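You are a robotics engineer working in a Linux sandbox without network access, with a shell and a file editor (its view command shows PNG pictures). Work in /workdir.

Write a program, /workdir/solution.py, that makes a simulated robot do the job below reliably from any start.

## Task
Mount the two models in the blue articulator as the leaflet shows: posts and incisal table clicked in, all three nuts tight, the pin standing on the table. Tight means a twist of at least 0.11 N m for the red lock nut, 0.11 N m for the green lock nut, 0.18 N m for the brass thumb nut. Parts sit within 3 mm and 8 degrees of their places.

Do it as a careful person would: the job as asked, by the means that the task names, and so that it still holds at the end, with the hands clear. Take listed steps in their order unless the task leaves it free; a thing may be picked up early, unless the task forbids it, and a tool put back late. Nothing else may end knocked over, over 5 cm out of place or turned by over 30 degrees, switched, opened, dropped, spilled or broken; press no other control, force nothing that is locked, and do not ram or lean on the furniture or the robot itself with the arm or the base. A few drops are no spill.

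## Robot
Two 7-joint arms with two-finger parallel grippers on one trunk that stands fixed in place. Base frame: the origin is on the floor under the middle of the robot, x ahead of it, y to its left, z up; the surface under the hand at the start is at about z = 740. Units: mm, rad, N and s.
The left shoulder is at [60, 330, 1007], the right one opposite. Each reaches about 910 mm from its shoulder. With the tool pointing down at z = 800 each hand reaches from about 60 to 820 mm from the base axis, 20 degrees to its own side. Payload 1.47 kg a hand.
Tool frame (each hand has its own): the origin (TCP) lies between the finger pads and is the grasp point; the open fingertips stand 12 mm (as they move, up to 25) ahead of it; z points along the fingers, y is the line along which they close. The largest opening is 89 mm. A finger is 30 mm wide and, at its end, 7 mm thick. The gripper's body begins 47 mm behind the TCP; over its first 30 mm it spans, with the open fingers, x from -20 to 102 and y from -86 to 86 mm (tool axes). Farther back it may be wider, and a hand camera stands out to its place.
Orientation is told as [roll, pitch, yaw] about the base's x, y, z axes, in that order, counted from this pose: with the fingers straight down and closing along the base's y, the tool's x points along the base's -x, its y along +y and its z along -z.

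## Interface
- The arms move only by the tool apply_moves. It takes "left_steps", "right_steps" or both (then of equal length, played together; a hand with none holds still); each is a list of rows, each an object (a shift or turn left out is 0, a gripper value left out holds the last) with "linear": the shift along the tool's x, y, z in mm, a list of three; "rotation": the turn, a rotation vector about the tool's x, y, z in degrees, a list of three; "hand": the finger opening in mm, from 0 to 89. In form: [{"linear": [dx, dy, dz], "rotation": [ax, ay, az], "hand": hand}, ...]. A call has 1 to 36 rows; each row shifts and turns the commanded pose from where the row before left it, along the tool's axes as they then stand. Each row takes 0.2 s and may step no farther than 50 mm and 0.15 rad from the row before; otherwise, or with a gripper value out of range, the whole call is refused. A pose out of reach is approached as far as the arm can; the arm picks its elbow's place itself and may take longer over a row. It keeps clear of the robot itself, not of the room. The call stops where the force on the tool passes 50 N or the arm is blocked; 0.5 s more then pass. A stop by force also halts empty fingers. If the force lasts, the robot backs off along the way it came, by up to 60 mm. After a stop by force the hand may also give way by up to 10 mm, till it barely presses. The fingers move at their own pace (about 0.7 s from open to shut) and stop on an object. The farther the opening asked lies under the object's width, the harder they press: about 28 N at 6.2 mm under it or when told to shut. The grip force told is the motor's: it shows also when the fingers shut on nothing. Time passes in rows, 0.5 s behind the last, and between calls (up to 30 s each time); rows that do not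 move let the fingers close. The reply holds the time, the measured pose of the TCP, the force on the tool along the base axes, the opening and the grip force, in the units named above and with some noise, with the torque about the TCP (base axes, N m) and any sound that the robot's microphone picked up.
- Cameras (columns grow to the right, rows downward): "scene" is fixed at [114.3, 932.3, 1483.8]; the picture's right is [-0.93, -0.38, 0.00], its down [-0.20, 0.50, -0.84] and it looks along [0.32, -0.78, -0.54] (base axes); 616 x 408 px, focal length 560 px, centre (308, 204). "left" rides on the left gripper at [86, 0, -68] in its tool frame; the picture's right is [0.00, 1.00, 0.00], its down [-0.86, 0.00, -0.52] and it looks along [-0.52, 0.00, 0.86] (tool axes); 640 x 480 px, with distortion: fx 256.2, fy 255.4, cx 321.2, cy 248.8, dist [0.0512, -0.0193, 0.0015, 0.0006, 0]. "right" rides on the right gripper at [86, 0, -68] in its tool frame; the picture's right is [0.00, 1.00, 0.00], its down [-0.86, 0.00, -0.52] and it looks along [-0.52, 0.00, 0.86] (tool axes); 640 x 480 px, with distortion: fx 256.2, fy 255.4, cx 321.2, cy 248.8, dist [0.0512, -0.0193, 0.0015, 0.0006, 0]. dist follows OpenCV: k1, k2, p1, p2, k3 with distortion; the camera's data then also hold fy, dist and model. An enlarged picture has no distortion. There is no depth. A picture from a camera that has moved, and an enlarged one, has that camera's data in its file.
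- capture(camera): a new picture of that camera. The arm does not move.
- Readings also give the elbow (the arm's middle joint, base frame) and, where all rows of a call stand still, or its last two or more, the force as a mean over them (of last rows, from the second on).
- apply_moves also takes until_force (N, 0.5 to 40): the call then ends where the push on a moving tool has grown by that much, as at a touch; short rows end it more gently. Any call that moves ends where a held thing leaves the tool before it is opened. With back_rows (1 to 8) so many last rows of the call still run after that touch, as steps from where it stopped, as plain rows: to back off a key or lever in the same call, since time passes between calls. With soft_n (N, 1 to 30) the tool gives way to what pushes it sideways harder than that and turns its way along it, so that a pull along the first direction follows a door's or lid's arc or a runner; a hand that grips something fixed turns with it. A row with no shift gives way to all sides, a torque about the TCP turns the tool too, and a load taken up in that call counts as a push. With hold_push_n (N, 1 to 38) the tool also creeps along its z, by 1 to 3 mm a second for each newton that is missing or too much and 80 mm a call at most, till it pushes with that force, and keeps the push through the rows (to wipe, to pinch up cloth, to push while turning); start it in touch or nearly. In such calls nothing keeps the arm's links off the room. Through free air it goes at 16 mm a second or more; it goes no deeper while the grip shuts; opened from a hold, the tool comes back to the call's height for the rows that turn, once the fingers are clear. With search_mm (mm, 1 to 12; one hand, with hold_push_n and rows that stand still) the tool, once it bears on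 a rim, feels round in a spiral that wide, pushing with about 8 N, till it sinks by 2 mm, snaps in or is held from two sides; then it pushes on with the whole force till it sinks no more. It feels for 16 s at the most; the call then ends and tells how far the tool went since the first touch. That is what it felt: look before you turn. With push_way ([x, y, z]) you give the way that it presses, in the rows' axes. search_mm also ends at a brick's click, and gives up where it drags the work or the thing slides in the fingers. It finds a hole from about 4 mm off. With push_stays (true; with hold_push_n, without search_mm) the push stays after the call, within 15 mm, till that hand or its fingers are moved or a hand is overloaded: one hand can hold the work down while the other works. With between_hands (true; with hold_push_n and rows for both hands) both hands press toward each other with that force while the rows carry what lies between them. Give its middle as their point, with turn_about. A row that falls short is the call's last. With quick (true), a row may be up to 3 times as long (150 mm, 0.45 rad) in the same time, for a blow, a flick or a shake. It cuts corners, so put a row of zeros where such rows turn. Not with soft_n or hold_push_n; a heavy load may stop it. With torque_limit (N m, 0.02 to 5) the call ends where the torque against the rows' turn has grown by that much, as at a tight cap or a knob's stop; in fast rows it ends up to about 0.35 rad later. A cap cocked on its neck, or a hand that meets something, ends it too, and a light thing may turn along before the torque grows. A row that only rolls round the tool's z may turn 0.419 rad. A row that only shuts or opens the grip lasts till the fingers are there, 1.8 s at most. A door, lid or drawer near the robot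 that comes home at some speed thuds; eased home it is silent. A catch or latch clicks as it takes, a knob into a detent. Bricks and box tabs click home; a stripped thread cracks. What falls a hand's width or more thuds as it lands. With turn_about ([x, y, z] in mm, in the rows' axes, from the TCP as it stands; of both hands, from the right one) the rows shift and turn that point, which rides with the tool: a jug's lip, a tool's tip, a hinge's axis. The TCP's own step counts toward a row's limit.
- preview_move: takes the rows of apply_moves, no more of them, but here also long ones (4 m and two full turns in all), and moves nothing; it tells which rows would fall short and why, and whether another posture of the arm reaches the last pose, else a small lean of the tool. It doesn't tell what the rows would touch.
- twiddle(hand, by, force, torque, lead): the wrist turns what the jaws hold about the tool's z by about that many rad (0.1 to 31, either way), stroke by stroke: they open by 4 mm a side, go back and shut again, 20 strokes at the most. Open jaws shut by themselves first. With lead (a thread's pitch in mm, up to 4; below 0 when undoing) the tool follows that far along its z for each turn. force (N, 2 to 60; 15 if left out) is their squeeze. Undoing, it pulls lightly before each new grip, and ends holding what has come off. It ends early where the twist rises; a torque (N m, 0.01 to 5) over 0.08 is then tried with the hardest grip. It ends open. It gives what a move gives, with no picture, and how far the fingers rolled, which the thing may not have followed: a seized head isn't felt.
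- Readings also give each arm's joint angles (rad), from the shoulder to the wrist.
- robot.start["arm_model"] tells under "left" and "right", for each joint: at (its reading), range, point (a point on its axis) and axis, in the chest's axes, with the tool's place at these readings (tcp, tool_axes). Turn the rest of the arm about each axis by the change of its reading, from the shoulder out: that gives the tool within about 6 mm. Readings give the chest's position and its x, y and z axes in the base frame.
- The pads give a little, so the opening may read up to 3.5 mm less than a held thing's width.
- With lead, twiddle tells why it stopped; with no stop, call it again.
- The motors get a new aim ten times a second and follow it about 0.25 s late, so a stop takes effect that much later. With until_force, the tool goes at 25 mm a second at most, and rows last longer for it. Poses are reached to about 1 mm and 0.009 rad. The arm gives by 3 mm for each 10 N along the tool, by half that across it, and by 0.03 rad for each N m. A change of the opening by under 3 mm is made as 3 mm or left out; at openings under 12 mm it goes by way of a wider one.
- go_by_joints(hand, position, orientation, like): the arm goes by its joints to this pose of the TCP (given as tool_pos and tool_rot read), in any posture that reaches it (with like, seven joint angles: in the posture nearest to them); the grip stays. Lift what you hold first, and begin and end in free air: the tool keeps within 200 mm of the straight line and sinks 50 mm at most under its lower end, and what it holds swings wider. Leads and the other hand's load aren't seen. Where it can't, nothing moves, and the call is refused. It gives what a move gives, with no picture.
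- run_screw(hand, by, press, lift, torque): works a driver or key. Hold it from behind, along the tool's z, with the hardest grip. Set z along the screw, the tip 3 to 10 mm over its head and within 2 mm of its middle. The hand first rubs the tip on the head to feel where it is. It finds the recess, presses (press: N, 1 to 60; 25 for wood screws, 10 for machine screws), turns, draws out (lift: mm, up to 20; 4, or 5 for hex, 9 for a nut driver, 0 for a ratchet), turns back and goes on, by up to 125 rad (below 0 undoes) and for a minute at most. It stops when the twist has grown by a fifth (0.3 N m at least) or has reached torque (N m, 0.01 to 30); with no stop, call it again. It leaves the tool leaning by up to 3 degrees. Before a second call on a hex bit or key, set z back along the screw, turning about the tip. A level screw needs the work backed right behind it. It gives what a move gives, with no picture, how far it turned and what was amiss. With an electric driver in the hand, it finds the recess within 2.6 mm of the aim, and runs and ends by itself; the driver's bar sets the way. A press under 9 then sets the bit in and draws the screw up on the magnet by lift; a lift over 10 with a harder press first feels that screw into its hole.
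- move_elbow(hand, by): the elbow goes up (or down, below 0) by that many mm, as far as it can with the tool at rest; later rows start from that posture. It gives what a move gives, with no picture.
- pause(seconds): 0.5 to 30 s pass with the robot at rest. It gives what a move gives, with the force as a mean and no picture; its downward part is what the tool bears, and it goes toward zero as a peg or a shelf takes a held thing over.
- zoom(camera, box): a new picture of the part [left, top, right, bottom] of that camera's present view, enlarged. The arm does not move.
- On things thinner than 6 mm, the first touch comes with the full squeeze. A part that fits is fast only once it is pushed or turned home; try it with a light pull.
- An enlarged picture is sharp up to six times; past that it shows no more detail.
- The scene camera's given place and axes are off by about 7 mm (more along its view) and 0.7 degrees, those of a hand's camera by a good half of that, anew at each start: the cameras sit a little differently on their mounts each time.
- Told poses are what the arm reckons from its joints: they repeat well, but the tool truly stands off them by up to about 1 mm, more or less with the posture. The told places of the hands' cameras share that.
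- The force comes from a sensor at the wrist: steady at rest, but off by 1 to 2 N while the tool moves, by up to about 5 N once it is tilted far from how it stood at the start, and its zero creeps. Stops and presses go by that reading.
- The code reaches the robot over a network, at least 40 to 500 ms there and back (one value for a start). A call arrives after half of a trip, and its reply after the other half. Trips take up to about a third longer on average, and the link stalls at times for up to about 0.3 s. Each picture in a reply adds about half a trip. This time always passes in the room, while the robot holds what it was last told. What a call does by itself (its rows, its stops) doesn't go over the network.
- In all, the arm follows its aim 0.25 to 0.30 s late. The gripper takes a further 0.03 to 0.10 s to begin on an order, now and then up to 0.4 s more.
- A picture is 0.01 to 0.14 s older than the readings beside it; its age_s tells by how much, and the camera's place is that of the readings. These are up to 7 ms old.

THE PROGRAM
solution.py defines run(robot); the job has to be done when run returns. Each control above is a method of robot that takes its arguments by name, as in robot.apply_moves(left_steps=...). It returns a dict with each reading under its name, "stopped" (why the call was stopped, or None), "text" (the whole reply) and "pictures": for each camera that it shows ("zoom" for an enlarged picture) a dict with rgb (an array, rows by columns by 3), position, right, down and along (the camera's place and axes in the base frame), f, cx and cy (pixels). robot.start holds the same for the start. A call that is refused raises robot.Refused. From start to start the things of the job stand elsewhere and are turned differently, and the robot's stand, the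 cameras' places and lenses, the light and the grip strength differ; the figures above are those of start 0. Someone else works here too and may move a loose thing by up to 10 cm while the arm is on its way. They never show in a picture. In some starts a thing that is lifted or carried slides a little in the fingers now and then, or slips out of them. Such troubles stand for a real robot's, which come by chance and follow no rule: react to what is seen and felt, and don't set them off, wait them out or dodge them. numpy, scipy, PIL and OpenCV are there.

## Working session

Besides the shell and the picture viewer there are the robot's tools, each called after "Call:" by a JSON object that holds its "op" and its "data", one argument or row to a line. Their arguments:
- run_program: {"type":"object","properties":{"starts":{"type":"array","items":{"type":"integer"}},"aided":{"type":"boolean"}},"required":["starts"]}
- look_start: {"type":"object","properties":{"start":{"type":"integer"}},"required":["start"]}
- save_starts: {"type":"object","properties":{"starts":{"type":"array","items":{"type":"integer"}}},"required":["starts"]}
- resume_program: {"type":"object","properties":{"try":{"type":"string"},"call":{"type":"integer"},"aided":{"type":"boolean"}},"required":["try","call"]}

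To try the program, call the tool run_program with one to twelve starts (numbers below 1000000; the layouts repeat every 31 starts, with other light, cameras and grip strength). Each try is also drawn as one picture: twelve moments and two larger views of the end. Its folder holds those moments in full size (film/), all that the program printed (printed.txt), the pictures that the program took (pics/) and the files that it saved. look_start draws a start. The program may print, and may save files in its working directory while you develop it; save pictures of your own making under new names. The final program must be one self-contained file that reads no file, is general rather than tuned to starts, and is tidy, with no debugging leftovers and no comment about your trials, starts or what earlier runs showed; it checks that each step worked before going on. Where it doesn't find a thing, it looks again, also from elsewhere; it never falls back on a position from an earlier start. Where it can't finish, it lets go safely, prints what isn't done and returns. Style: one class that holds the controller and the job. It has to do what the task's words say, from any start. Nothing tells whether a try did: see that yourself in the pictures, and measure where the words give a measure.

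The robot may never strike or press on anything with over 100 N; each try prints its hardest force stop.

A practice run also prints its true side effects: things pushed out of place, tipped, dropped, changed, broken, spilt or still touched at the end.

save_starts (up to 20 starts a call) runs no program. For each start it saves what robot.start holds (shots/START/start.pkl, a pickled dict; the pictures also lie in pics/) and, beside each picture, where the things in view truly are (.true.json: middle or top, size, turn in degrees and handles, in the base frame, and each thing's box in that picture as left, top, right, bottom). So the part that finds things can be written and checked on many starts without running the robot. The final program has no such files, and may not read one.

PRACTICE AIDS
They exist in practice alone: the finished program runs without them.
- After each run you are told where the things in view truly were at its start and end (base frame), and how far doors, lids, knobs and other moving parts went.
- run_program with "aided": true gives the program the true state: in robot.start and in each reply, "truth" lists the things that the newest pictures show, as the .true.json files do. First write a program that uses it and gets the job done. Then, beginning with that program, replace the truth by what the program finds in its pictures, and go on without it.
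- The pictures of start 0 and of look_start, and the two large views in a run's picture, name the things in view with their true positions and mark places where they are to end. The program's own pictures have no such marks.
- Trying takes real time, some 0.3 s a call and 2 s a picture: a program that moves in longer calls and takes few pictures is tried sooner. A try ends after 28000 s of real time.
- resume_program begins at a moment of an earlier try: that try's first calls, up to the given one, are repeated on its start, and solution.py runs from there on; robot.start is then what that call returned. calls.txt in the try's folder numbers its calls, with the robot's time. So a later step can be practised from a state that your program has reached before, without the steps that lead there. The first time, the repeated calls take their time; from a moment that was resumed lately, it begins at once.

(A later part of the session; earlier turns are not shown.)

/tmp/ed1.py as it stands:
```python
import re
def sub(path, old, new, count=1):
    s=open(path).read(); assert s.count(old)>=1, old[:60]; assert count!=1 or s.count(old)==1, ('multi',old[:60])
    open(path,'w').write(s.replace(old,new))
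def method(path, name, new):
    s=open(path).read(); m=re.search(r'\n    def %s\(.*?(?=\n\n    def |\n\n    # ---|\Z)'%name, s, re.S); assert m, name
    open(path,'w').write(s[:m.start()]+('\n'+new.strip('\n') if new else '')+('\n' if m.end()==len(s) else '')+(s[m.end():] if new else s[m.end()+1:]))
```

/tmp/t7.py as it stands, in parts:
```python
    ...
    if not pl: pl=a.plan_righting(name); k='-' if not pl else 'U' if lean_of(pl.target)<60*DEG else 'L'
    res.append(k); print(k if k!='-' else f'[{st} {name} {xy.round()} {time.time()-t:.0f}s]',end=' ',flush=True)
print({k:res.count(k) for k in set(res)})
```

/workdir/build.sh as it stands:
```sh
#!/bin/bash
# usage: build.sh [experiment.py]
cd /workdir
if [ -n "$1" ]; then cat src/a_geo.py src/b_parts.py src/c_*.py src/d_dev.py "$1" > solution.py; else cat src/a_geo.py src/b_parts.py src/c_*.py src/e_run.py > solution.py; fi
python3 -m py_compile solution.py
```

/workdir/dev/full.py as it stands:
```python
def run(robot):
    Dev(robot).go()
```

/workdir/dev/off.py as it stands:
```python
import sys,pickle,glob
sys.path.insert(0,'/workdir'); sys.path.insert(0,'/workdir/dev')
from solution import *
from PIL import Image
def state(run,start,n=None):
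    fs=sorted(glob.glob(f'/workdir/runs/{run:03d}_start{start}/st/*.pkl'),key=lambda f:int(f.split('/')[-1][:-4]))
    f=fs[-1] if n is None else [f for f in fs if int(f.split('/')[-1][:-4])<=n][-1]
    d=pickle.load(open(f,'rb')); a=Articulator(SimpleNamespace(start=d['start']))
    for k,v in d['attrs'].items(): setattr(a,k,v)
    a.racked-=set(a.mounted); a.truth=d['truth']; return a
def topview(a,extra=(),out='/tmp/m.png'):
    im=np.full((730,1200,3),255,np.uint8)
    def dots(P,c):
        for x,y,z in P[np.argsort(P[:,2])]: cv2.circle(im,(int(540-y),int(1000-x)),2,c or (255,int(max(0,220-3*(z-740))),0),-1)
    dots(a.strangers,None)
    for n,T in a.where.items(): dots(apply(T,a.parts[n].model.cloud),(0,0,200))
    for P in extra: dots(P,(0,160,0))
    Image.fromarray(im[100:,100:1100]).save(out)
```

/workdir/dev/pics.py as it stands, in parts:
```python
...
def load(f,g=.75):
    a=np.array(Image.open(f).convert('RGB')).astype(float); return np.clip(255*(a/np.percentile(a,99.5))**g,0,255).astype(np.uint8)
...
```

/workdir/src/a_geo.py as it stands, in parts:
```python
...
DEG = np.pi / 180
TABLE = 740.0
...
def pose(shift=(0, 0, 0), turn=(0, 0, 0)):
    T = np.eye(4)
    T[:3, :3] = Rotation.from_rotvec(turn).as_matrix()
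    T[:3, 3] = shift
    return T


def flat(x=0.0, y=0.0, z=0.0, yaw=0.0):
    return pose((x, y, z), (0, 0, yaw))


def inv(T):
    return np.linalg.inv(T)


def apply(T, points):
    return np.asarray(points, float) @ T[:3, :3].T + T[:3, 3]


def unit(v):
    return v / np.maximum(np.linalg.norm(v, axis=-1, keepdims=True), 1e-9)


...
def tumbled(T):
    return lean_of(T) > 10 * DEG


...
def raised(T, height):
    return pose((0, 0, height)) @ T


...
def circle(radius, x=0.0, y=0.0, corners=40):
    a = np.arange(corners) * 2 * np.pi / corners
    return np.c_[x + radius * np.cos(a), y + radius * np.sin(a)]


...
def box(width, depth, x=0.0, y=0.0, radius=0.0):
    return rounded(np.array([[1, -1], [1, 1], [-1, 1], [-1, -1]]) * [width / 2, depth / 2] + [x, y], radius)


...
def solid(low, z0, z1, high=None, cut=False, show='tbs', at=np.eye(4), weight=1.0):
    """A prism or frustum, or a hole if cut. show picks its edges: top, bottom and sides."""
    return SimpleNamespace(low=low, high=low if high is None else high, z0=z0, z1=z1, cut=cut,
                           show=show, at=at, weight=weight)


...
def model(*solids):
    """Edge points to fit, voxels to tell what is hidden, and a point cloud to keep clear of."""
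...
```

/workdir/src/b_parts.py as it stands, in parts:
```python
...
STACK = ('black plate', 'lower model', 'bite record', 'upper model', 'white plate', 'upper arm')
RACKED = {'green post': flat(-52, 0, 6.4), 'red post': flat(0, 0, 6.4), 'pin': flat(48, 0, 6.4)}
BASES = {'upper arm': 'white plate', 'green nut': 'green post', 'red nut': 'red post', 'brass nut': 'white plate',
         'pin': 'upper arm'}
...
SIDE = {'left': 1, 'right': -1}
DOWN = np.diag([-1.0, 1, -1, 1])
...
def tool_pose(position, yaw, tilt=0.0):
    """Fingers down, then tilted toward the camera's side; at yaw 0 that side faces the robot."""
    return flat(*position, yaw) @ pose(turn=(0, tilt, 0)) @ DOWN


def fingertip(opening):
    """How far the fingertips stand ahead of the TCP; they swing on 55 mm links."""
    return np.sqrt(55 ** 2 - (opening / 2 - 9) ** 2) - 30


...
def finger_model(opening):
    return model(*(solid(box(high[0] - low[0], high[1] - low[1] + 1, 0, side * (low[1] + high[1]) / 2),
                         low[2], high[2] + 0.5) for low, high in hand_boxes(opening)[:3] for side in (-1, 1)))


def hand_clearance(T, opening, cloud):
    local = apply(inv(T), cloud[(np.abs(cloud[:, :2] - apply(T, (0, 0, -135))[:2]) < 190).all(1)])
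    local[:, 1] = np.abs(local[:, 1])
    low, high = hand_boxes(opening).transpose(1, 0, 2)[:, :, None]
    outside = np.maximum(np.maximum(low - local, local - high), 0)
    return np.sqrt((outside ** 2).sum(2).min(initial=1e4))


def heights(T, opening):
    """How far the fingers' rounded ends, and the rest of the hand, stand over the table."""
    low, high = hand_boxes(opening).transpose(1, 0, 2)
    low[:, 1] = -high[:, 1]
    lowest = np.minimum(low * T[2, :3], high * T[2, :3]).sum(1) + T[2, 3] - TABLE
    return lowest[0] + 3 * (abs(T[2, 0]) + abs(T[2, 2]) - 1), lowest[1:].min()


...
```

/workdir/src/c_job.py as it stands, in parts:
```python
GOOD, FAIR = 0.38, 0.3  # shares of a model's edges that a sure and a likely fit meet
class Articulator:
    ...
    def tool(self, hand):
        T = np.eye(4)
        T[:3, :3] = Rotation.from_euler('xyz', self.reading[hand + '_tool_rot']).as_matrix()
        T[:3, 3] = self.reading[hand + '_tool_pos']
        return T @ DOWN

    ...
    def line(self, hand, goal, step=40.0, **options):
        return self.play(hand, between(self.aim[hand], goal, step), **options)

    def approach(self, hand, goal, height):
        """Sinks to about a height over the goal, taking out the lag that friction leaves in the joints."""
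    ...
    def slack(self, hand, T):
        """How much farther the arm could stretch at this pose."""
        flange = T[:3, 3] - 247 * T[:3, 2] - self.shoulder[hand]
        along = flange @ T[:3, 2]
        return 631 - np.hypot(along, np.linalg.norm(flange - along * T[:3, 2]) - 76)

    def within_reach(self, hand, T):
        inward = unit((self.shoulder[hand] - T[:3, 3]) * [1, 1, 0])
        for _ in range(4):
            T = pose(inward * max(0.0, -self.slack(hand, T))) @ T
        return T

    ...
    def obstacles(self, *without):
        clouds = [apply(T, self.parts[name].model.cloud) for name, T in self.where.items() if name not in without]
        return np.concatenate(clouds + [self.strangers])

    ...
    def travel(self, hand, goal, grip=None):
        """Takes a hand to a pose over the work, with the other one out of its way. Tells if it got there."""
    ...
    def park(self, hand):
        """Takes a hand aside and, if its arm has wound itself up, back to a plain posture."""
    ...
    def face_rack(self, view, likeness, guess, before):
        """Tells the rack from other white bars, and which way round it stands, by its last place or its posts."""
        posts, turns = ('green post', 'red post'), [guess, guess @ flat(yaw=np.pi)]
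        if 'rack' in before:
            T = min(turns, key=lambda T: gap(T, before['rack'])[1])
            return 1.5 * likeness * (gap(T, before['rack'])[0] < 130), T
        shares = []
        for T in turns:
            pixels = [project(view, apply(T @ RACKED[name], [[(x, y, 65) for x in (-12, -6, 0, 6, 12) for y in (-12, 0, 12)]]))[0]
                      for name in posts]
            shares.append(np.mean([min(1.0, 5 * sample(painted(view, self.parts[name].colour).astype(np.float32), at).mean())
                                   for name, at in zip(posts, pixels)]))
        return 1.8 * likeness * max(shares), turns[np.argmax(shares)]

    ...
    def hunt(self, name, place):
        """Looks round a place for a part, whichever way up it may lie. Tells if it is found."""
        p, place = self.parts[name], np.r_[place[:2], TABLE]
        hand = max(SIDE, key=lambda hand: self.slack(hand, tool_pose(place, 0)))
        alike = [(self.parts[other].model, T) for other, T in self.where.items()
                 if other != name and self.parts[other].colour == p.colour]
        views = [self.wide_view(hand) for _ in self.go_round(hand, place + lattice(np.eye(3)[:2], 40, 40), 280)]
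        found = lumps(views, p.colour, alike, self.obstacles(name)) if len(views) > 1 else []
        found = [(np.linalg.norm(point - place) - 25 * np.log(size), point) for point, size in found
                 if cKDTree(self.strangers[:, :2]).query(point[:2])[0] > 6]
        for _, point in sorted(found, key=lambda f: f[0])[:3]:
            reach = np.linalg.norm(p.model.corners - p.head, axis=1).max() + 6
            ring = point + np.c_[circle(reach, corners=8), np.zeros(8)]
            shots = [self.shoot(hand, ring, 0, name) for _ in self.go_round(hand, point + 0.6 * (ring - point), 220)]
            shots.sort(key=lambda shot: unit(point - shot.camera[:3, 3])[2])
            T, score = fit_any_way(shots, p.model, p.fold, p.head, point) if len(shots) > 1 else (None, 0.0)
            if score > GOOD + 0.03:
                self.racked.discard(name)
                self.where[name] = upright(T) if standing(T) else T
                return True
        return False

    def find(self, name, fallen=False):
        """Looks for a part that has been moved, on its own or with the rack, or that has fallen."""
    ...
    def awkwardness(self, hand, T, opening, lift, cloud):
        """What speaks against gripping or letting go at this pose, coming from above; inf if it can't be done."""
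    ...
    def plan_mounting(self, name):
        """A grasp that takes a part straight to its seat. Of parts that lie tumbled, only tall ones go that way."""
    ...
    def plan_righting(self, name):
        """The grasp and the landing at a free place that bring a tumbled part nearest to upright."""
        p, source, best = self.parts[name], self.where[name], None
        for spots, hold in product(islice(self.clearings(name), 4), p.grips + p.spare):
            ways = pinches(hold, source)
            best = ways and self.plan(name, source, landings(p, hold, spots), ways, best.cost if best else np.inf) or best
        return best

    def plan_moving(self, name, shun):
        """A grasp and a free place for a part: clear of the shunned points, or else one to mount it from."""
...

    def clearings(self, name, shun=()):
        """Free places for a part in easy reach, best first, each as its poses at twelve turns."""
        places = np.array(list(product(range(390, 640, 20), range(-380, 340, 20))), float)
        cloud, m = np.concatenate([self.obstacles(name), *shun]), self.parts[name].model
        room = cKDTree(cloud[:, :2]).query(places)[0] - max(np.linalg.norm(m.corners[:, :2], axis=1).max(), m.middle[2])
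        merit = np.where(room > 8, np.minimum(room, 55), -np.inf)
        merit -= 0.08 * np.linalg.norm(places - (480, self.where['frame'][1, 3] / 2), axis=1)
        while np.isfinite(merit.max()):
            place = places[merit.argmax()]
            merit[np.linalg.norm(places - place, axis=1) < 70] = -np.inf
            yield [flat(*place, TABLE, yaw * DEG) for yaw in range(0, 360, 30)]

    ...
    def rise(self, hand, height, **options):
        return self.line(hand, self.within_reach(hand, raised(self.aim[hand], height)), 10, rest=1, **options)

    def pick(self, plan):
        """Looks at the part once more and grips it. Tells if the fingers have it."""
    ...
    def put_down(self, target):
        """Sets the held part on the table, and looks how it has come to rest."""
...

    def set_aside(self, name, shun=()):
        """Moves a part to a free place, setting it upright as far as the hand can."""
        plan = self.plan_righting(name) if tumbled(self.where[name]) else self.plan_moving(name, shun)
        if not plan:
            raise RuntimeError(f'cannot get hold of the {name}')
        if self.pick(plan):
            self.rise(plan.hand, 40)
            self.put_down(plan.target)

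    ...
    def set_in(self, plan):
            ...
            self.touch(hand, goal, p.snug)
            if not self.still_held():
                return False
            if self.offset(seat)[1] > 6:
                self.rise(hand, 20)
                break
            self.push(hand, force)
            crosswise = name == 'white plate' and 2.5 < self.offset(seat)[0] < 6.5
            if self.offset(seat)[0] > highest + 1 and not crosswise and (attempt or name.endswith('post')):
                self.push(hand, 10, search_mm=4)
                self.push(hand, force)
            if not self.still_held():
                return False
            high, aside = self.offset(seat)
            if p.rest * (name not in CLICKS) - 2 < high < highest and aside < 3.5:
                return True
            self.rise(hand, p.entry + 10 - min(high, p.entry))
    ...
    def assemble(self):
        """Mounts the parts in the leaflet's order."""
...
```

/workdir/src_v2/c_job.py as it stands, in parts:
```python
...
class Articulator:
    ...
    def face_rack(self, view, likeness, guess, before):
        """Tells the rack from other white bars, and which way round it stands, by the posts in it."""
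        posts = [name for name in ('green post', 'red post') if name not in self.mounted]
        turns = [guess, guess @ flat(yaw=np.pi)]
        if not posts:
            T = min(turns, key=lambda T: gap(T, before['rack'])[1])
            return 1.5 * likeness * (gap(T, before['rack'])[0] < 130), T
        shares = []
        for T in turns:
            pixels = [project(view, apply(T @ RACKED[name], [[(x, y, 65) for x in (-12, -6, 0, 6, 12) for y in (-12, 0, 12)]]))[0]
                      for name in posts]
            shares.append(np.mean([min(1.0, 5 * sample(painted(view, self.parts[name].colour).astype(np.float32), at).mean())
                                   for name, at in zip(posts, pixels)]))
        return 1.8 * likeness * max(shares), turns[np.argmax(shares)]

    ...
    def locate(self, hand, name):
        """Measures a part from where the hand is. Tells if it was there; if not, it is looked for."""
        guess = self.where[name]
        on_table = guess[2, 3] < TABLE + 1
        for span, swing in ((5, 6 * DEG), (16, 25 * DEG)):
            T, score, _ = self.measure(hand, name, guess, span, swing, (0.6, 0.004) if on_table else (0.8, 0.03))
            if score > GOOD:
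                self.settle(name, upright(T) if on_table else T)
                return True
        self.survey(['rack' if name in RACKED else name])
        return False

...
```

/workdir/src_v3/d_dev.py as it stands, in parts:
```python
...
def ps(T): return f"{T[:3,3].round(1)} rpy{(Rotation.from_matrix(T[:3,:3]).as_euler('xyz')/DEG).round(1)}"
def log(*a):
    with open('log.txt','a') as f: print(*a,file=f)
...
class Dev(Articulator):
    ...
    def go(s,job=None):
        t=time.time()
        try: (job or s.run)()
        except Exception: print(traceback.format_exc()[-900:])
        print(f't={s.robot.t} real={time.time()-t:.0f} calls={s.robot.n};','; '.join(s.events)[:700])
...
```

```bash
cd /workdir && export OMP_NUM_THREADS=1 && cat > /tmp/e40.py <<'EOF'
exec(open('/tmp/ed1.py').read())
C='src/c_job.py'; B='src/b_parts.py'
sub(B,"""BASES = {'upper arm'""","""MOUTH = model(solid(box(15, 15), 16.7, 17.7))  # of a post's hole in the rack, which looks like a black thing
BASES = {'upper arm'""")
sub(C,"""                 if other != name and self.parts[other].colour == p.colour]
""","""                 if other != name and self.parts[other].colour == p.colour]
        alike += [(MOUTH, self.where['rack'] @ RACKED[post]) for post in POSTS if p.colour == 'black']
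""")
sub(C,"if score > GOOD + 0.03:","if score > GOOD:")
sub(B,"""RACKED = {""","""POSTS = ('green post', 'red post')
RACKED = {""")
sub(C,"""        posts, turns = ('green post', 'red post'), [guess, guess @ flat(yaw=np.pi)]
""","""        turns = [guess, guess @ flat(yaw=np.pi)]
""")
sub(C,"for name in posts]","for name in POSTS]")
sub(C,"zip(posts, pixels)","zip(POSTS, pixels)")
sub(C,"name.endswith('post')","name in POSTS")
sub(C,"""    def clearings(self, name, shun=()):""",'''    def plan_nudge(self, name):
        """The hand, its first pose and the shift of a push with shut fingers that takes a part into the open."""
        points, others = apply(self.where[name], self.parts[name].model.cloud), self.obstacles(name)
        middle, floor, cloud = points.mean(0), points[:, 2].min(), self.obstacles()
        walls = cKDTree(others[others[:, 2] > floor + 3])
        tightest, ground = min(3.0, walls.query(points)[0].min() - 0.5), cKDTree(others[:, :2])

        def merit(shift):
            room = ground.query((points + shift)[:, :2])[0].min()
            reach = max(self.slack(hand, tool_pose(middle + shift + (0, 0, 50), 0)) for hand in SIDE)
            return min(room, 45) + min(reach, 20) - 0.1 * np.linalg.norm(shift)

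        shifts = np.concatenate([circle(length, corners=18) for length in (35, 60, 85)]) @ np.eye(2, 3)
        for shift in sorted(shifts, key=merit, reverse=True):
            if min(walls.query(points + t * shift)[0].min() for t in np.linspace(0, 1, 20)) < tightest:
                continue
            offers = []
            for yaw, tilt in product(range(0, 360, 20), (0, 20, -20, 40, -40)):
                T = tool_pose(middle, yaw * DEG, tilt * DEG) @ pose((np.sign(tilt) * 12, 0, -fingertip(0)))
                T = raised(T, max(floor - TABLE, 0) + 1.5 - heights(T, 0)[0])
                while min(hand_clearance(raised(T, h), 0, points) for h in (0, 8, 20)) < 4:
                    T = pose(-3 * unit(shift)) @ T
                offers += [(self.awkwardness(hand, T, 0, 40, cloud), hand, T) for hand in SIDE]
            for cost, hand, T in sorted(offers, key=lambda offer: offer[0])[:12]:
                if cost + sum(self.awkwardness(hand, pose(t * shift) @ T, 0, 40, others) for t in (0.33, 0.67, 1)) < np.inf:
                    return hand, T, shift
        raise RuntimeError(f'cannot get hold of the {name}')

    def clearings(self, name, shun=()):''')
method(C,'set_aside','''
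    def nudge(self, name):
        """Pushes a part that can't be gripped where it lies into the open, and looks how it has come to rest."""
        hand, start, shift = self.plan_nudge(name)
        self.travel(hand, self.within_reach(hand, raised(start, 45)), 0)
        if not self.approach(hand, start, 2):
            self.line(hand, pose(shift) @ start, 4, until_force=6)
            self.where[name] = pose((self.tool(hand) - start)[:3, 3] * [1, 1, 0]) @ self.where[name]
        self.rise(hand, 45)
        self.find(name, fallen=True)

    def set_aside(self, name, shun=()):
        """Moves a part to a free place, setting it upright as far as the hand can."""
        plan = self.plan_righting(name) if tumbled(self.where[name]) else self.plan_moving(name, shun)
        if not plan and name in self.racked:
            raise RuntimeError(f'cannot get the {name} out of the rack')
        if not plan:
            self.nudge(name)
        elif self.pick(plan):
            self.rise(plan.hand, 40)
            self.put_down(plan.target)
''')
EOF
python3 /tmp/e40.py && ./build.sh dev/full.py && for s in 63 68 70 71; do echo == $s; grep -n "====\|hunted" runs/029_start$s/log.txt | tail -5; done
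```

```text
== 63
303:==== brass nut: call 650 t=1513.8
327:==== pin: call 698 t=1745.0
332:==== hunt pin: call 710 t=1768.8
337:  hunted [770.1 130.7 765.1] rpy[101.6  -0.9  29.2]  err[ 48.8 106.   11.4] tilt 87 real 90
339:==== pin: call 755 t=1877.4
== 68
286:==== hunt pin: call 595 t=1734.5
291:  hunted [599.5 -46.5 740. ] rpy[  0.    0.  -89.9]  err[36.5  3.5 38. ] tilt 87 real 116
292:==== hunt pin: call 642 t=1867.8
296:  hunted [669.6 127.8 764.4] rpy[90.  -0.4  0.2]  err[106.7 134.8  19.4] tilt 87 real 73
301:==== pin: call 681 t=1986.4
== 70
443:==== brass nut: call 808 t=2028.0
467:==== pin: call 852 t=2265.3
472:==== hunt pin: call 863 t=2285.1
475:  hunted [657.8 -53.  761.9] rpy[ 82.5  -2.4 113. ]  err[-0.8  1.5  0.5] tilt 82 real 46
480:==== pin: call 889 t=2354.2
== 71
239:  hunted [499.6   7.2 740. ] rpy[ 0.   0.  -0.8]  err[ -2.4   0.2 -73. ] tilt 20 real 48
315:==== green nut: call 628 t=1233.3
395:==== green nut: call 727 t=1409.3
474:==== green nut: call 836 t=1595.8
549:==== green nut: call 937 t=1766.8
```

```bash
cd /workdir && export OMP_NUM_THREADS=1 && cat dev/x.py; for s in 63 68 75 71; do echo == $s; grep -n "====\|hunted\|DROP" runs/029_start$s/log.txt | tail -12 | cut -c1-140; done; cat > /tmp/t15.py <<'EOF'
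import sys,time; sys.path.insert(0,'/workdir/dev')
from off import *
a=state(29,70,889); t=time.time(); print(a.plan_mounting('pin'), a.plan_righting('pin'),time.time()-t); t=time.time()
h,T,s=a.plan_nudge('pin'); print(h,ps(T@DOWN),s,time.time()-t)
P=apply(a.where['pin'],a.parts['pin'].model.cloud)
topview(a,[P+s, apply(T,finger_model(0).cloud)])
EOF
python3 /tmp/t15.py
```

```text
def run(robot):
    d=Dev(robot,'/workdir/runs/026_start69/st/478.pkl')
    d.robot.loud=False
    def job():
        for k in range(6):
            if 'green post' not in d.mounted: d.install('green post')
    d.go(job)
== 63
272:==== brass nut: call 553 t=1276.0
275:!! DROP brass nut at [ 654. -191.  907.]
276:==== hunt brass nut: call 566 t=1298.6
279:  hunted [ 644.5 -189.9  839.4] rpy[ 90.4   2.  -99.7]  err[-0.4  0.2  0.3] tilt 90 real 54
291:==== hunt brass nut: call 609 t=1417.3
299:  hunted [470.9 -99.7 740. ] rpy[  0.   0. 110.]  err[-0.1  0.3  0. ] real 69
303:==== brass nut: call 650 t=1513.8
327:==== pin: call 698 t=1745.0
330:!! DROP pin at [794.  15. 954.]
332:==== hunt pin: call 710 t=1768.8
337:  hunted [770.1 130.7 765.1] rpy[101.6  -0.9  29.2]  err[ 48.8 106.   11.4] tilt 87 real 90
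339:==== pin: call 755 t=1877.4
== 68
191:  hunted [ 604.2 -264.2  740. ] rpy[ 0.   0.  72.7]  err[-0.7  0.2  0. ] -0 real 60
196:==== upper arm: call 418 t=947.0
209:==== green nut: call 440 t=997.8
233:==== red nut: call 489 t=1235.5
257:==== brass nut: call 539 t=1467.9
281:==== pin: call 584 t=1711.3
284:!! DROP pin at [601. -44. 956.]
286:==== hunt pin: call 595 t=1734.5
291:  hunted [599.5 -46.5 740. ] rpy[  0.    0.  -89.9]  err[36.5  3.5 38. ] tilt 87 real 116
292:==== hunt pin: call 642 t=1867.8
296:  hunted [669.6 127.8 764.4] rpy[90.  -0.4  0.2]  err[106.7 134.8  19.4] tilt 87 real 73
301:==== pin: call 681 t=1986.4
== 75
351:==== hunt pin: call 847 t=2326.1
356:  hunted [627.2  80.2 740. ] rpy[  0.    0.  -95.2]  err[ -5.8 -37.8  38. ] tilt 87 real 105
357:==== hunt pin: call 899 t=2462.7
362:  hunted [627.2  80.2 740. ] rpy[  0.    0.  -95.2]  err[ -5.8 -37.8  38. ] tilt 87 real 104
363:==== hunt pin: call 945 t=2586.2
369:  hunted [627.2  80.2 740. ] rpy[  0.    0.  -95.2]  err[ -5.8 -37.8  38. ] tilt 87 real 107
370:==== hunt pin: call 997 t=2725.5
375:  hunted [627.2  80.2 740. ] rpy[  0.    0.  -95.2]  err[ -5.8 -37.8  38. ] tilt 87 real 107
376:==== hunt pin: call 1044 t=2853.3
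381:  hunted [627.2  80.2 740. ] rpy[  0.    0.  -95.2]  err[ -5.8 -37.8  38. ] tilt 87 real 101
382:==== hunt pin: call 1088 t=2978.0
387:  hunted [627.2  80.2 740. ] rpy[  0.    0.  -95.2]  err[ -5.8 -37.8  38. ] tilt 87 real 112
== 71
148:==== green post: call 360 t=696.1
153:==== green post: call 366 t=731.9
176:==== red post: call 409 t=813.9
217:==== upper arm: call 479 t=932.0
230:==== green nut: call 508 t=979.4
235:!! DROP green nut at [514.   4. 844.]
236:==== hunt green nut: call 523 t=1014.3
239:  hunted [499.6   7.2 740. ] rpy[ 0.   0.  -0.8]  err[ -2.4   0.2 -73. ] tilt 20 real 48
315:==== green nut: call 628 t=1233.3
395:==== green nut: call 727 t=1409.3
474:==== green nut: call 836 t=1595.8
549:==== green nut: call 937 t=1766.8
None None 34.80888319015503Traceback (most recent call last):
  File "/tmp/t15.py", line 4, in <module>
    h,T,s=a.plan_nudge('pin'); print(h,ps(T@DOWN),s,time.time()-t)
          ~~~~~~~~~~~~^^^^^^^
  File "/workdir/solution.py", line 1236, in plan_nudge
    raise RuntimeError(f'cannot get hold of the {name}')
RuntimeError: cannot get hold of the pin
```

```bash
cd /workdir && export OMP_NUM_THREADS=1 && cat > /tmp/t15.py <<'EOF'
import sys,time; sys.path.insert(0,'/workdir/dev')
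from off import *
a=state(29,70,889); print(ps(inv(a.where['rack'])@a.where['pin']))
P=apply(a.where['pin'],a.parts['pin'].model.cloud); print(P.min(0),P.max(0))
topview(a,[P])
EOF
python3 /tmp/t15.py; ls runs/029_start70/ov | tail -4
```

```text
[ 64.4 -65.5  21.9] rpy[  82.5   -2.4 -172.6]
[660.42 -53.78 759.78] [736.87 -15.47 779.18]
0882_any.jpg
0884_any.jpg
0888_frame.jpg
0889_upper_arm.jpg
```

View /tmp/m.png

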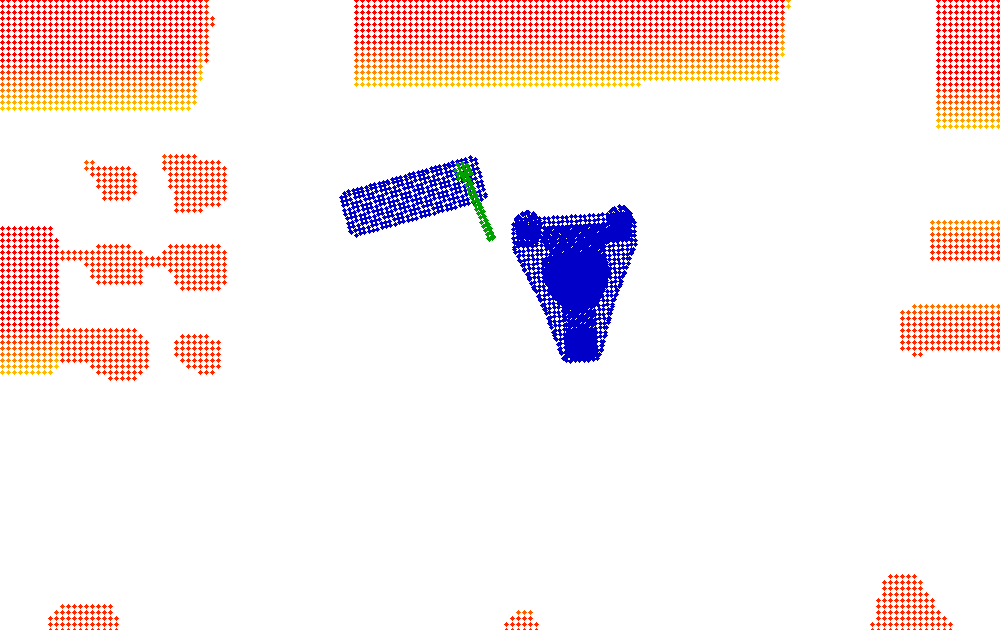

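```bash
cd /workdir && export OMP_NUM_THREADS=1 && cat > /tmp/e41.py <<'EOF'
exec(open('/tmp/ed1.py').read())
C='src/c_job.py'
sub(C,"""        middle, floor, cloud = points.mean(0), points[:, 2].min(), self.obstacles()
        walls = cKDTree(others[others[:, 2] > floor + 3])
        tightest, ground = min(3.0, walls.query(points)[0].min() - 0.5), cKDTree(others[:, :2])
""","""        middle, cloud = points.mean(0), self.obstacles()
        level = max(TABLE + 1.5, min(middle[2] - 4, points[:, 2].min() + 7))
        walls, ground = cKDTree(others[others[:, 2] > level]), cKDTree(others[:, :2])
        tightest = min(3.0, walls.query(points)[0].min() - 1)
""")
sub(C,"T = raised(T, max(floor - TABLE, 0) + 1.5 - heights(T, 0)[0])","T = raised(T, level - TABLE - heights(T, 0)[0])")
EOF
python3 /tmp/e41.py && ./build.sh dev/full.py && cat > /tmp/t15.py <<'EOF'
import sys,time; sys.path.insert(0,'/workdir/dev')
from off import *
a=state(29,70,889); t=time.time()
h,T,s=a.plan_nudge('pin'); print(h,ps(T@DOWN),s,time.time()-t)
P=apply(a.where['pin'],a.parts['pin'].model.cloud)
topview(a,[P+s, apply(T,finger_model(0).cloud)])
EOF
python3 /tmp/t15.py
sed -i 's/^    res.append(k)/    if k=="-":\n        t=time.time()\n        try: h,T,s=a.plan_nudge(name); a.where[name]=pose(s)@a.where[name]; k="n"+("ok" if a.plan_mounting(name) or a.plan_righting(name) else "no")+f"{time.time()-t:.0f}"\n        except RuntimeError: pass\n    res.append(k)/' /tmp/t7.py; (python3 /tmp/t7.py 1 400 pin "green post" > /tmp/o1.txt 2>&1 &) ; python3 /tmp/t7.py 2 400 pin "red nut" "incisal table" "bite record"; sleep 20; cat /tmp/o1.txt
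```

```text
L L L L L M L nno22 L L L L L L L M L L L L L L L L nok16 {'M': 2, 'nok16': 1, 'nno22': 1, 'L': 21}
U nok17 L U L U U L M [39 pin [722. -61.] 7s] U [36 pin [741. -10.] 7s] L L L U U U L M M M M L M L nok5 L L L L M M U L M L nno19 {'L': 15, 'nok5': 1, 'nok17': 1, 'U': 9, 'nno19': 1, 'M': 9, '-': 2}Traceback (most recent call last):
  File "/tmp/t15.py", line 4, in <module>
    h,T,s=a.plan_nudge('pin'); print(h,ps(T@DOWN),s,time.time()-t)
          ~~~~~~~~~~~~^^^^^^^
  File "/workdir/solution.py", line 1237, in plan_nudge
    raise RuntimeError(f'cannot get hold of the {name}')
RuntimeError: cannot get hold of the pin
```

```bash
cd /workdir && export OMP_NUM_THREADS=1 && cat > /tmp/t16.py <<'EOF'
import sys,time; sys.path.insert(0,'/workdir/dev')
from off import *
self=a=state(29,70,889); name='pin'
points, others = apply(self.where[name], self.parts[name].model.cloud), self.obstacles(name)
middle, cloud = points.mean(0), self.obstacles()
level = max(TABLE + 1.5, min(middle[2] - 4, points[:, 2].min() + 7))
walls, ground = cKDTree(others[others[:, 2] > level]), cKDTree(others[:, :2])
print(middle,level,walls.query(points)[0].min())
for shift in circle(60,corners=9)@np.eye(2,3):
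    ok=min(walls.query(points + t * shift)[0].min() for t in np.linspace(0, 1, 20))
    offers=[]
    for yaw, tilt in product(range(0, 360, 20), (0, 20, -20, 40, -40)):
        T = tool_pose(middle, yaw * DEG, tilt * DEG) @ pose((np.sign(tilt) * 12, 0, -fingertip(0)))
        T = raised(T, level - TABLE - heights(T, 0)[0])
        while min(hand_clearance(raised(T, h), 0, points) for h in (0, 8, 20)) < 4:
            T = pose(-3 * unit(shift)) @ T
        offers += [(self.awkwardness(hand, T, 0, 40, cloud), hand, T,yaw,tilt,self.slack(hand,raised(T,40)),hand_clearance(T,0,cloud)) for hand in SIDE]
    offers.sort(key=lambda o:o[0]); print(shift.round(),round(ok,1),[(round(o[0],0),o[1][0],o[3],o[4],[round(self.awkwardness(o[1], pose(t * shift) @ o[2], 0, 40, others),0) for t in (.33,.67,1)]) for o in offers[:3]], sum(o[5]>0 for o in offers), sum(o[6]>1.5 for o in offers))
EOF
python3 /tmp/t16.py | sed 's/np.float64//g'
```

```text
[700.9  -36.01 767.13] 763.1324033129213 2.339057942487152
[60.  0.  0.] 0.6 [((11.0), 'r', 260, 0, [(5.0), inf, inf]), ((12.0), 'r', 340, 0, [inf, inf, inf]), ((12.0), 'l', 260, 0, [inf, inf, inf])] 106 70
[46. 39.  0.] 0.3 [(inf, 'l', 0, 0, [inf, inf, inf]), (inf, 'r', 0, 0, [inf, inf, inf]), (inf, 'l', 0, 20, [inf, inf, inf])] 92 12
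[10. 59.  0.] 0.5 [((33.0), 'l', 120, 40, [inf, inf, inf]), ((34.0), 'r', 120, 40, [inf, inf, inf]), ((34.0), 'r', 300, -40, [inf, inf, inf])] 82 42
[-30.  52.   0.] 1.5 [((40.0), 'l', 100, 40, [inf, inf, inf]), ((46.0), 'l', 120, 40, [inf, inf, (57.0)]), (inf, 'l', 0, 0, [inf, inf, inf])] 56 18
[-56.  21.   0.] 1.5 [((24.0), 'r', 260, 20, [inf, inf, (32.0)]), ((25.0), 'r', 240, 20, [inf, inf, (23.0)]), ((30.0), 'l', 140, 40, [inf, inf, (35.0)])] 48 60
[-56. -21.   0.] 2.1 [((22.0), 'r', 220, 20, [inf, inf, inf]), ((22.0), 'r', 200, 20, [inf, inf, inf]), ((23.0), 'l', 160, 20, [inf, inf, inf])] 40 114
[-30. -52.   0.] 0.5 [(inf, 'l', 0, 0, [inf, inf, inf]), (inf, 'r', 0, 0, [inf, inf, inf]), (inf, 'l', 0, 20, [inf, inf, inf])] 52 0
[ 10. -59.   0.] 1.5 [(inf, 'l', 0, 0, [inf, inf, inf]), (inf, 'r', 0, 0, [inf, inf, inf]), (inf, 'l', 0, 20, [inf, inf, inf])] 64 0
[ 46. -39.   0.] 1.4 [((15.0), 'r', 280, 0, [inf, inf, inf]), ((21.0), 'l', 140, 20, [inf, inf, (41.0)]), ((21.0), 'r', 140, 20, [inf, inf, (41.0)])] 86 90
```

```bash
cd /workdir && export OMP_NUM_THREADS=1 && cat > /tmp/e42.py <<'EOF'
exec(open('/tmp/ed1.py').read())
C='src/c_job.py'
sub(C,"""        level = max(TABLE + 1.5, min(middle[2] - 4, points[:, 2].min() + 7))
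""","""        beneath = (cKDTree(points[:, :2]).query(others[:, :2])[0] < 2) & (others[:, 2] < middle[2])
        level = others[beneath, 2].max(initial=TABLE) + 2
""")
EOF
python3 /tmp/e42.py && ./build.sh dev/full.py && python3 /tmp/t15.py
```

```text
left [745.2 -37.9 792.8] rpy[  0.  20. 140.] [-85.   0.   0.] 0.5276920795440674
```

```bash
cd /workdir && export OMP_NUM_THREADS=1 && grep "==== hunt pin" runs/029_start75/log.txt | head -2; cat > dev/x.py <<'EOF'
import glob,re
def run(robot):
    t=robot.start['time_s']; best=[]
    for f in glob.glob('/workdir/runs/0[23]*/log.txt'):
        for l in open(f):
            m=re.match(r'==== (hunt )?(.*): call (\d+) t=(\S+)',l)
            if m: best.append((abs(float(m.group(4))-t)+(1 if not os.path.exists(f[:-7]+f'st/{m.group(3)}.pkl') else 0),f,m))
    for _,f,m in sorted(best,key=lambda b:b[:2])[:8]:
        st=f[:-7]+f'st/{m.group(3)}.pkl'; r=pickle.load(open(st,'rb'))['attrs']['reading']
        if all(np.linalg.norm(np.subtract(r[h+'_tool_pos'],robot.start[h+'_tool_pos']))<3 for h in SIDE): break
    print(st,m.group(0)); d=Dev(robot,st)
    def job():
        try:
            if m.group(1): d.find(m.group(2),True)
            d.assemble(); print('done')
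        finally:
            for h in SIDE: d.park(h)
    d.go(job)
EOF
./build.sh dev/x.py
```

```text
==== hunt pin: call 755 t=2073.6
==== hunt pin: call 802 t=2198.4
```

Call:
{"op": "resume_program", "data": {
  "try": "029_start70",
  "call": 889,
  "aided": true
}}

```text
start 70: the program ran to its end; ended at 2687 s after 119 calls; force stops 0; side effects: none; picture: runs/030_start70/film.png
truly, at the start (base frame, mm): articulator frame middle [613.0, -139.0, 750.0], turned -85.0 degrees; incisal pin middle [717.0, -20.0, 789.0], turned -74.0 degrees; black mounting plate middle [461.0, -30.0, 746.0], turned 175.0 degrees; white mounting plate middle [697.0, 158.0, 755.0], turned -68.0 degrees; yellow lower model middle [408.0, 81.0, 752.0], turned -93.0 degrees; purple bite record middle [407.0, -230.0, 744.0], turned 72.0 degrees; green upper model middle [600.0, 30.0, 754.0], turned 102.0 degrees; upper arm middle [651.0, -390.0, 748.0], turned -91.0 degrees; red post middle [707.0, 26.0, 793.0], turned -74.0 degrees; red lock nut middle [476.0, -179.0, 747.0], turned -148.0 degrees; green post middle [693.0, 76.0, 793.0], turned -74.0 degrees; green lock nut middle [611.0, -250.0, 747.0], turned -73.0 degrees; incisal table middle [754.0, -401.0, 747.0], turned -158.0 degrees; brass thumb nut middle [752.0, -149.0, 747.0], turned 77.0 degrees; premolar die middle [569.0, -484.0, 763.0], turned -90.0 degrees; three-tooth segment middle [569.0, -519.0, 765.0], turned -90.0 degrees
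truly, at the end (base frame, mm): articulator frame middle [612.0, -139.0, 750.0], turned -87.0 degrees; incisal pin middle [557.0, -144.0, 810.0], turned -1.0 degrees; black mounting plate middle [619.0, -139.0, 758.0], turned 93.0 degrees; white mounting plate middle [619.0, -140.0, 824.0], turned -91.0 degrees; yellow lower model middle [618.0, -139.0, 772.0], turned -88.0 degrees; purple bite record middle [615.0, -140.0, 784.0], turned -89.0 degrees; green upper model middle [618.0, -140.0, 800.0], turned -91.0 degrees; upper arm middle [611.0, -141.0, 825.0], turned -86.0 degrees; red post middle [669.0, -89.0, 791.0], turned -86.0 degrees; red lock nut middle [676.0, -89.0, 833.0], turned 160.0 degrees; green post middle [674.0, -181.0, 791.0], turned -87.0 degrees; green lock nut middle [682.0, -181.0, 833.0], turned 64.0 degrees; incisal table middle [557.0, -142.0, 760.0], turned 93.0 degrees; brass thumb nut middle [619.0, -140.0, 832.0], turned -148.0 degrees; three-tooth segment middle [569.0, -519.0, 765.0], turned -90.0 degrees; bridge die middle [569.0, -552.0, 763.0], turned -90.0 degrees
/workdir/runs/029_start70/st/889.pkl ==== pin: call 889 t=2354.2
done
t=2687.2 real=379 calls=1008; #889 aside pin; #922 hunt pin True lean 82; #922 aside pin; #973 hunt pin True lean 87
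```

```bash
cd /workdir && ls runs | tail -4 && cut -c1-210 runs/030_start70/log.txt | head -70
```

```text
029_start70
029_start71
029_start75
030_start70
==== pin: call 889 t=2354.2
!! aside pin
  approach 0.0,0.6 0.3,0.1 0.2,0.0
==== hunt pin: call 898 t=2409.6
  #920 any way 5 shots 0.61 [643.3 -29.1 759.9] rpy[81.7 -4.2 97.5] from [720. -21. 770.]
!! hunt pin True lean 82
  hunted [643.3 -29.1 759.9] rpy[81.7 -4.2 97.5]  err[-1.4  1.   0.1] tilt 81 real 53
==== pin: call 922 t=2463.8
!! aside pin
PICK pin right lean 120 hand lean 38 turn 75 cost 346
  #924 measure pin 0.67 [643.9 -29.6 757.5] rpy[79.8 -4.2 97.8] d=[-0.8 -2.4  0.1] err[-1.1  0.5 -0.9] tilt 81
  PUT DOWN [ 403.8 -126.2  740.9] rpy[ 59.1 -13.  142.6] lean 60 hand lean 60
  #931 held pin 0.78 change [-0.8 -0.7 -0.2] rpy[-1.6  0.3 -0. ] w=5.9 err[ 0.4  0.1 -1.3] tilt 60
  approach -0.4,-0.5 -0.1,0.5 0.2,-0.5 -0.1,0.6 0.3,-0.5 -0.3,0.4 0.3,-0.6 -0.3,-0.0
   #940 t=2528.0 r  until_force=4 [408.2, -120.9, 765.8] F [0.7, 0.1, 2.1] w 5.9 | stopped in row 8 (right hand): TOUCH; 
  touch [-0.4  0.5 -0.2] 0.5
==== hunt pin: call 944 t=2534.9
   #946 t=2543.4 r move_elbow by=150 [368.0, -105.5, 917.9] F [0.5, 0.2, 1.1] w 88.8 | right hand out of reach, approached as far as the arm can: row 1 [ 2.   0.3 -1.5  2.1 -2.9 -0.8  0.3]
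  #971 any way 5 shots 0.55 [ 394.8 -133.2  742.9] rpy[ 86.5  -0.5 135.8] from [449. -77. 744.]
!! hunt pin True lean 87
  hunted [ 394.8 -133.2  742.9] rpy[ 86.5  -0.5 135.8]  err[-1.2  0.6  0.5] tilt 87 real 62
==== pin: call 973 t=2604.0
PICK pin left lean 18 hand lean 69 turn 270 cost 66
  #978 measure pin 0.50 [ 396.8 -133.5  743.1] rpy[ 86.5  -0.5 136.3] d=[-1.6  0.1  1.1] err[0.4 0.5 0.7] tilt 87
  #987 held pin 0.74 change [-1.1 -1.7  1. ] rpy[-0.8  0.5 -0. ] w=13.9 err[ 0.6  0.3 -0.1] tilt 1
  #988 measure frame 0.78 [ 619.3 -137.3  740.2] rpy[  0.1   0.  -86.6] d=[0.3 1.4 0.2] err[0.8 1.3 0.6] 0
  #989 measure upper arm 0.72 [ 619.8 -139.   817. ] rpy[  0.2  -0.2 -87. ] d=[ 0.3 -0.1 -0.3] err[0.3 0.6 0. ] -0
  approach -0.7,-0.9 -0.3,-0.5 0.3,0.0 -0.4,-0.4 -0.3,-0.4 0.7,0.2 -0.4,-0.3 -0.5,0.0
   #999 t=2670.6 l  until_force=5 [565.0, -129.0, 858.1] F [-0.6, 0.7, 0.4] w 13.9 | stopped in row 16 (left hand): TOUCH; 
  touch [ 0.2 -1.2  0.3] 0.5
  offset [ 1.5 -1.   0.3] rpy[-0.  -0.5  0.1] F[-0.6  0.7  0.4] bias -0.1
   #1000 t=2673.3 l  hold_push_n=2.9 soft_n=1 [564.9, -128.5, 858.1] F [-0.2, 0.2, 1.9] w 13.9 | 
  offset [ 0.7 -0.4  0.3] rpy[ 0.1 -0.1  0.1] F[-0.2  0.2  1.9] bias -0.1
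  #1005 measure frame 0.76 [ 619.2 -137.4  740.4] rpy[  0.1   0.  -86.6] d=[ 0.1 -0.1  0.4] err[0.7 1.2 0.9] 0
  #1006 measure pin 0.76 [ 558.4 -143.   767.5] rpy[  0.7  -0.3 -26.6] d=[ 1.8 -1.2  0.5] err[0.9 0.6 0.5] tilt 1
```

Call:
{"op": "resume_program", "data": {
  "try": "029_start63",
  "call": 710,
  "aided": true
}}

```text
start 63: the program ran to its end; ended at 1891 s after 54 calls; force stops 0; side effects: none; picture: runs/031_start63/film.png
truly, at the start (base frame, mm): articulator frame middle [698.0, -184.0, 750.0], turned -94.0 degrees; incisal pin middle [809.0, 18.0, 789.0], turned -62.0 degrees; black mounting plate middle [509.0, -201.0, 746.0], turned 110.0 degrees; white mounting plate middle [594.0, -74.0, 755.0], turned 8.0 degrees; yellow lower model middle [473.0, 47.0, 752.0], turned -131.0 degrees; purple bite record middle [656.0, -465.0, 744.0], turned 171.0 degrees; green upper model middle [668.0, 62.0, 754.0], turned 28.0 degrees; upper arm middle [754.0, -354.0, 748.0], turned -91.0 degrees; red post middle [789.0, 60.0, 793.0], turned -62.0 degrees; red lock nut middle [595.0, -294.0, 747.0], turned 19.0 degrees; green post middle [765.0, 106.0, 793.0], turned -62.0 degrees; green lock nut middle [489.0, -350.0, 747.0], turned 19.0 degrees; incisal table middle [521.0, -479.0, 747.0], turned -144.0 degrees; brass thumb nut middle [488.0, -127.0, 747.0], turned -92.0 degrees; small steel ring middle [599.0, 195.0, 767.0], turned -90.0 degrees; yellow silicone ring middle [684.0, 195.0, 767.0], turned -90.0 degrees
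truly, at the end (base frame, mm): articulator frame middle [656.0, -193.0, 750.0], turned -96.0 degrees; incisal pin middle [600.0, -188.0, 810.0], turned -7.0 degrees; black mounting plate middle [663.0, -194.0, 758.0], turned -97.0 degrees; white mounting plate middle [662.0, -194.0, 824.0], turned -101.0 degrees; yellow lower model middle [662.0, -194.0, 772.0], turned -98.0 degrees; purple bite record middle [658.0, -194.0, 784.0], turned -99.0 degrees; green upper model middle [661.0, -195.0, 800.0], turned -101.0 degrees; upper arm middle [653.0, -193.0, 825.0], turned -96.0 degrees; red post middle [720.0, -153.0, 791.0], turned -96.0 degrees; red lock nut middle [727.0, -154.0, 833.0], turned -47.0 degrees; green post middle [710.0, -245.0, 791.0], turned -96.0 degrees; green lock nut middle [718.0, -246.0, 833.0], turned 63.0 degrees; incisal table middle [601.0, -187.0, 760.0], turned 174.0 degrees; brass thumb nut middle [662.0, -194.0, 832.0], turned -79.0 degrees; premolar die middle [619.0, -534.0, 763.0], turned -90.0 degrees; three-tooth segment middle [620.0, -568.0, 765.0], turned -90.0 degrees
/workdir/runs/029_start63/st/710.pkl ==== hunt pin: call 710 t=1768.8
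done
t=1890.7 real=128 calls=764; #732 hunt pin True lean 85
```

Call:
{"op": "resume_program", "data": {
  "try": "029_start68",
  "call": 595,
  "aided": true
}}

```text
start 68: the program ran to its end; ended at 2438 s after 246 calls; force stops 0; side effects: none; picture: runs/032_start68/film.png
truly, at the start (base frame, mm): articulator frame middle [567.0, -115.0, 750.0], turned -99.0 degrees; incisal pin middle [689.0, 14.0, 789.0], turned -90.0 degrees; black mounting plate middle [574.0, -237.0, 746.0], turned 179.0 degrees; white mounting plate middle [758.0, 101.0, 755.0], turned 108.0 degrees; yellow lower model middle [428.0, 9.0, 752.0], turned -62.0 degrees; purple bite record middle [700.0, -242.0, 744.0], turned -111.0 degrees; green upper model middle [598.0, 44.0, 754.0], turned 176.0 degrees; upper arm middle [688.0, -364.0, 748.0], turned -176.0 degrees; red post middle [692.0, 60.0, 793.0], turned -90.0 degrees; red lock nut middle [361.0, -156.0, 747.0], turned -110.0 degrees; green post middle [692.0, 112.0, 793.0], turned -90.0 degrees; green lock nut middle [466.0, -317.0, 747.0], turned 141.0 degrees; incisal table middle [685.0, -115.0, 747.0], turned -58.0 degrees; brass thumb nut middle [578.0, 144.0, 747.0], turned -41.0 degrees; small steel ring middle [499.0, 245.0, 767.0], turned -90.0 degrees; yellow silicone ring middle [584.0, 245.0, 767.0], turned -90.0 degrees
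truly, at the end (base frame, mm): articulator frame middle [587.0, -86.0, 750.0], turned -123.0 degrees; incisal pin middle [267.0, -621.0, 745.0], turned 140.0 degrees; black mounting plate middle [593.0, -90.0, 758.0], turned -123.0 degrees; white mounting plate middle [592.0, -90.0, 824.0], turned 53.0 degrees; yellow lower model middle [592.0, -90.0, 772.0], turned -124.0 degrees; purple bite record middle [589.0, -88.0, 784.0], turned -125.0 degrees; green upper model middle [591.0, -89.0, 800.0], turned -127.0 degrees; upper arm middle [585.0, -85.0, 825.0], turned -123.0 degrees; red post middle [662.0, -80.0, 791.0], turned -123.0 degrees; red lock nut middle [668.0, -84.0, 833.0], turned -109.0 degrees; green post middle [612.0, -157.0, 791.0], turned -123.0 degrees; green lock nut middle [618.0, -161.0, 833.0], turned 84.0 degrees; incisal table middle [540.0, -56.0, 760.0], turned -123.0 degrees; brass thumb nut middle [592.0, -90.0, 832.0], turned -114.0 degrees; three-tooth segment middle [520.0, -518.0, 765.0], turned -90.0 degrees; bridge die middle [519.0, -552.0, 763.0], turned -90.0 degrees
/workdir/runs/029_start68/st/595.pkl ==== hunt pin: call 595 t=1734.5
n)()
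         ~~~~~~~~~~~~~~^^
  File "solution.py", line 1776, in job
    d.assemble(); print('done')
    ~~~~~~~~~~^^
  File "solution.py", line 1606, in assemble
    self.install(name)
    ~~~~~~~~~~~~^^^^^^
  File "solution.py", line 1707, in install
    s.save(name); return Articulator.install(s,name)
                         ~~~~~~~~~~~~~~~~~~~^^^^^^^^
  File "solution.py", line 1584, in install
    if not self.set_in(plan):
           ~~~~~~~~~~~^^^^^^
  File "solution.py", line 1730, in set_in
    r=Articulator.set_in(s,pl)
  File "solution.py", line 1451, in set_in
    if not self.locate(hand, 'frame'):
           ~~~~~~~~~~~^^^^^^^^^^^^^^^
  File "solution.py", line 1127, in locate
    self.find(name, tumbled(guess))
    ~~~~~~~~~^^^^^^^^^^^^^^^^^^^^^^
  File "solution.py", line 1117, in find
    raise RuntimeError(f'cannot find the {name}')
RuntimeError: cannot find the frame

t=2437.4 real=718 calls=841; #640 hunt pin False lean 0; #674 hunt pin True lean 86; #674 review; #680 aside pin; #717 hunt pin True lean 86; #721 fly short 13 mm; #730 pick failed pin; #736 pick failed pin; #777 hunt pin True lean 84; #777 pick failed pin; #789 survey ['frame']; #814 survey ['frame']; #831 fly short 56 mm
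```

Call:
{"op": "resume_program", "data": {
  "try": "029_start75",
  "call": 755,
  "aided": true
}}

```text
start 75: the program ran to its end; ended at 2603 s after 217 calls; force stops 0; side effects: none; picture: runs/033_start75/film.png
truly, at the start (base frame, mm): articulator frame middle [615.0, 12.0, 750.0], turned -96.0 degrees; incisal pin middle [709.0, 214.0, 789.0], turned -96.0 degrees; black mounting plate middle [451.0, 182.0, 746.0], turned 55.0 degrees; white mounting plate middle [748.0, 78.0, 755.0], turned 97.0 degrees; yellow lower model middle [513.0, 281.0, 752.0], turned 28.0 degrees; purple bite record middle [753.0, -5.0, 744.0], turned 10.0 degrees; green upper model middle [614.0, 144.0, 754.0], turned -175.0 degrees; upper arm middle [652.0, -223.0, 748.0], turned -10.0 degrees; red post middle [717.0, 260.0, 793.0], turned -96.0 degrees; red lock nut middle [542.0, -156.0, 747.0], turned -145.0 degrees; green post middle [722.0, 312.0, 793.0], turned -96.0 degrees; green lock nut middle [505.0, 105.0, 747.0], turned 168.0 degrees; incisal table middle [449.0, -69.0, 747.0], turned 58.0 degrees; brass thumb nut middle [445.0, -228.0, 747.0], turned 34.0 degrees; small steel ring middle [549.0, 395.0, 767.0], turned -90.0 degrees; premolar die middle [569.0, -334.0, 763.0], turned -90.0 degrees
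truly, at the end (base frame, mm): articulator frame middle [615.0, 13.0, 750.0], turned -98.0 degrees; incisal pin middle [560.0, 20.0, 810.0], turned -142.0 degrees; black mounting plate middle [621.0, 12.0, 758.0], turned 82.0 degrees; white mounting plate middle [621.0, 12.0, 824.0], turned 78.0 degrees; yellow lower model middle [620.0, 12.0, 772.0], turned -99.0 degrees; purple bite record middle [617.0, 12.0, 784.0], turned -101.0 degrees; green upper model middle [621.0, 12.0, 800.0], turned -102.0 degrees; upper arm middle [613.0, 13.0, 825.0], turned -97.0 degrees; red post middle [680.0, 50.0, 791.0], turned -98.0 degrees; red lock nut middle [687.0, 49.0, 833.0], turned -152.0 degrees; green post middle [668.0, -41.0, 791.0], turned -98.0 degrees; green lock nut middle [675.0, -42.0, 833.0], turned -140.0 degrees; incisal table middle [560.0, 20.0, 760.0], turned 82.0 degrees; brass thumb nut middle [621.0, 12.0, 832.0], turned -74.0 degrees; large steel ring middle [549.0, 475.0, 767.0], turned -90.0 degrees; left incisor segment middle [569.0, -436.0, 765.0], turned -90.0 degrees
/workdir/runs/029_start75/st/755.pkl ==== hunt pin: call 755 t=2073.6
done
t=2602.7 real=439 calls=972; #778 hunt pin True lean 86; #778 review; #791 held pin 0.32 1mm 2deg; #793 put back pin; #796 held pin 0.32 11mm 4deg; #830 hunt pin True lean 86; #830 set_in failed pin; #833 fly short 30 mm; #873 hunt pin True lean 86; #873 set_in failed pin; #877 fly short 29 mm; #887 fly short 42 mm; #893 fly short 61 mm; #896 put back pin; #935 hunt pin True lean 86; #935 set_in failed pin
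```

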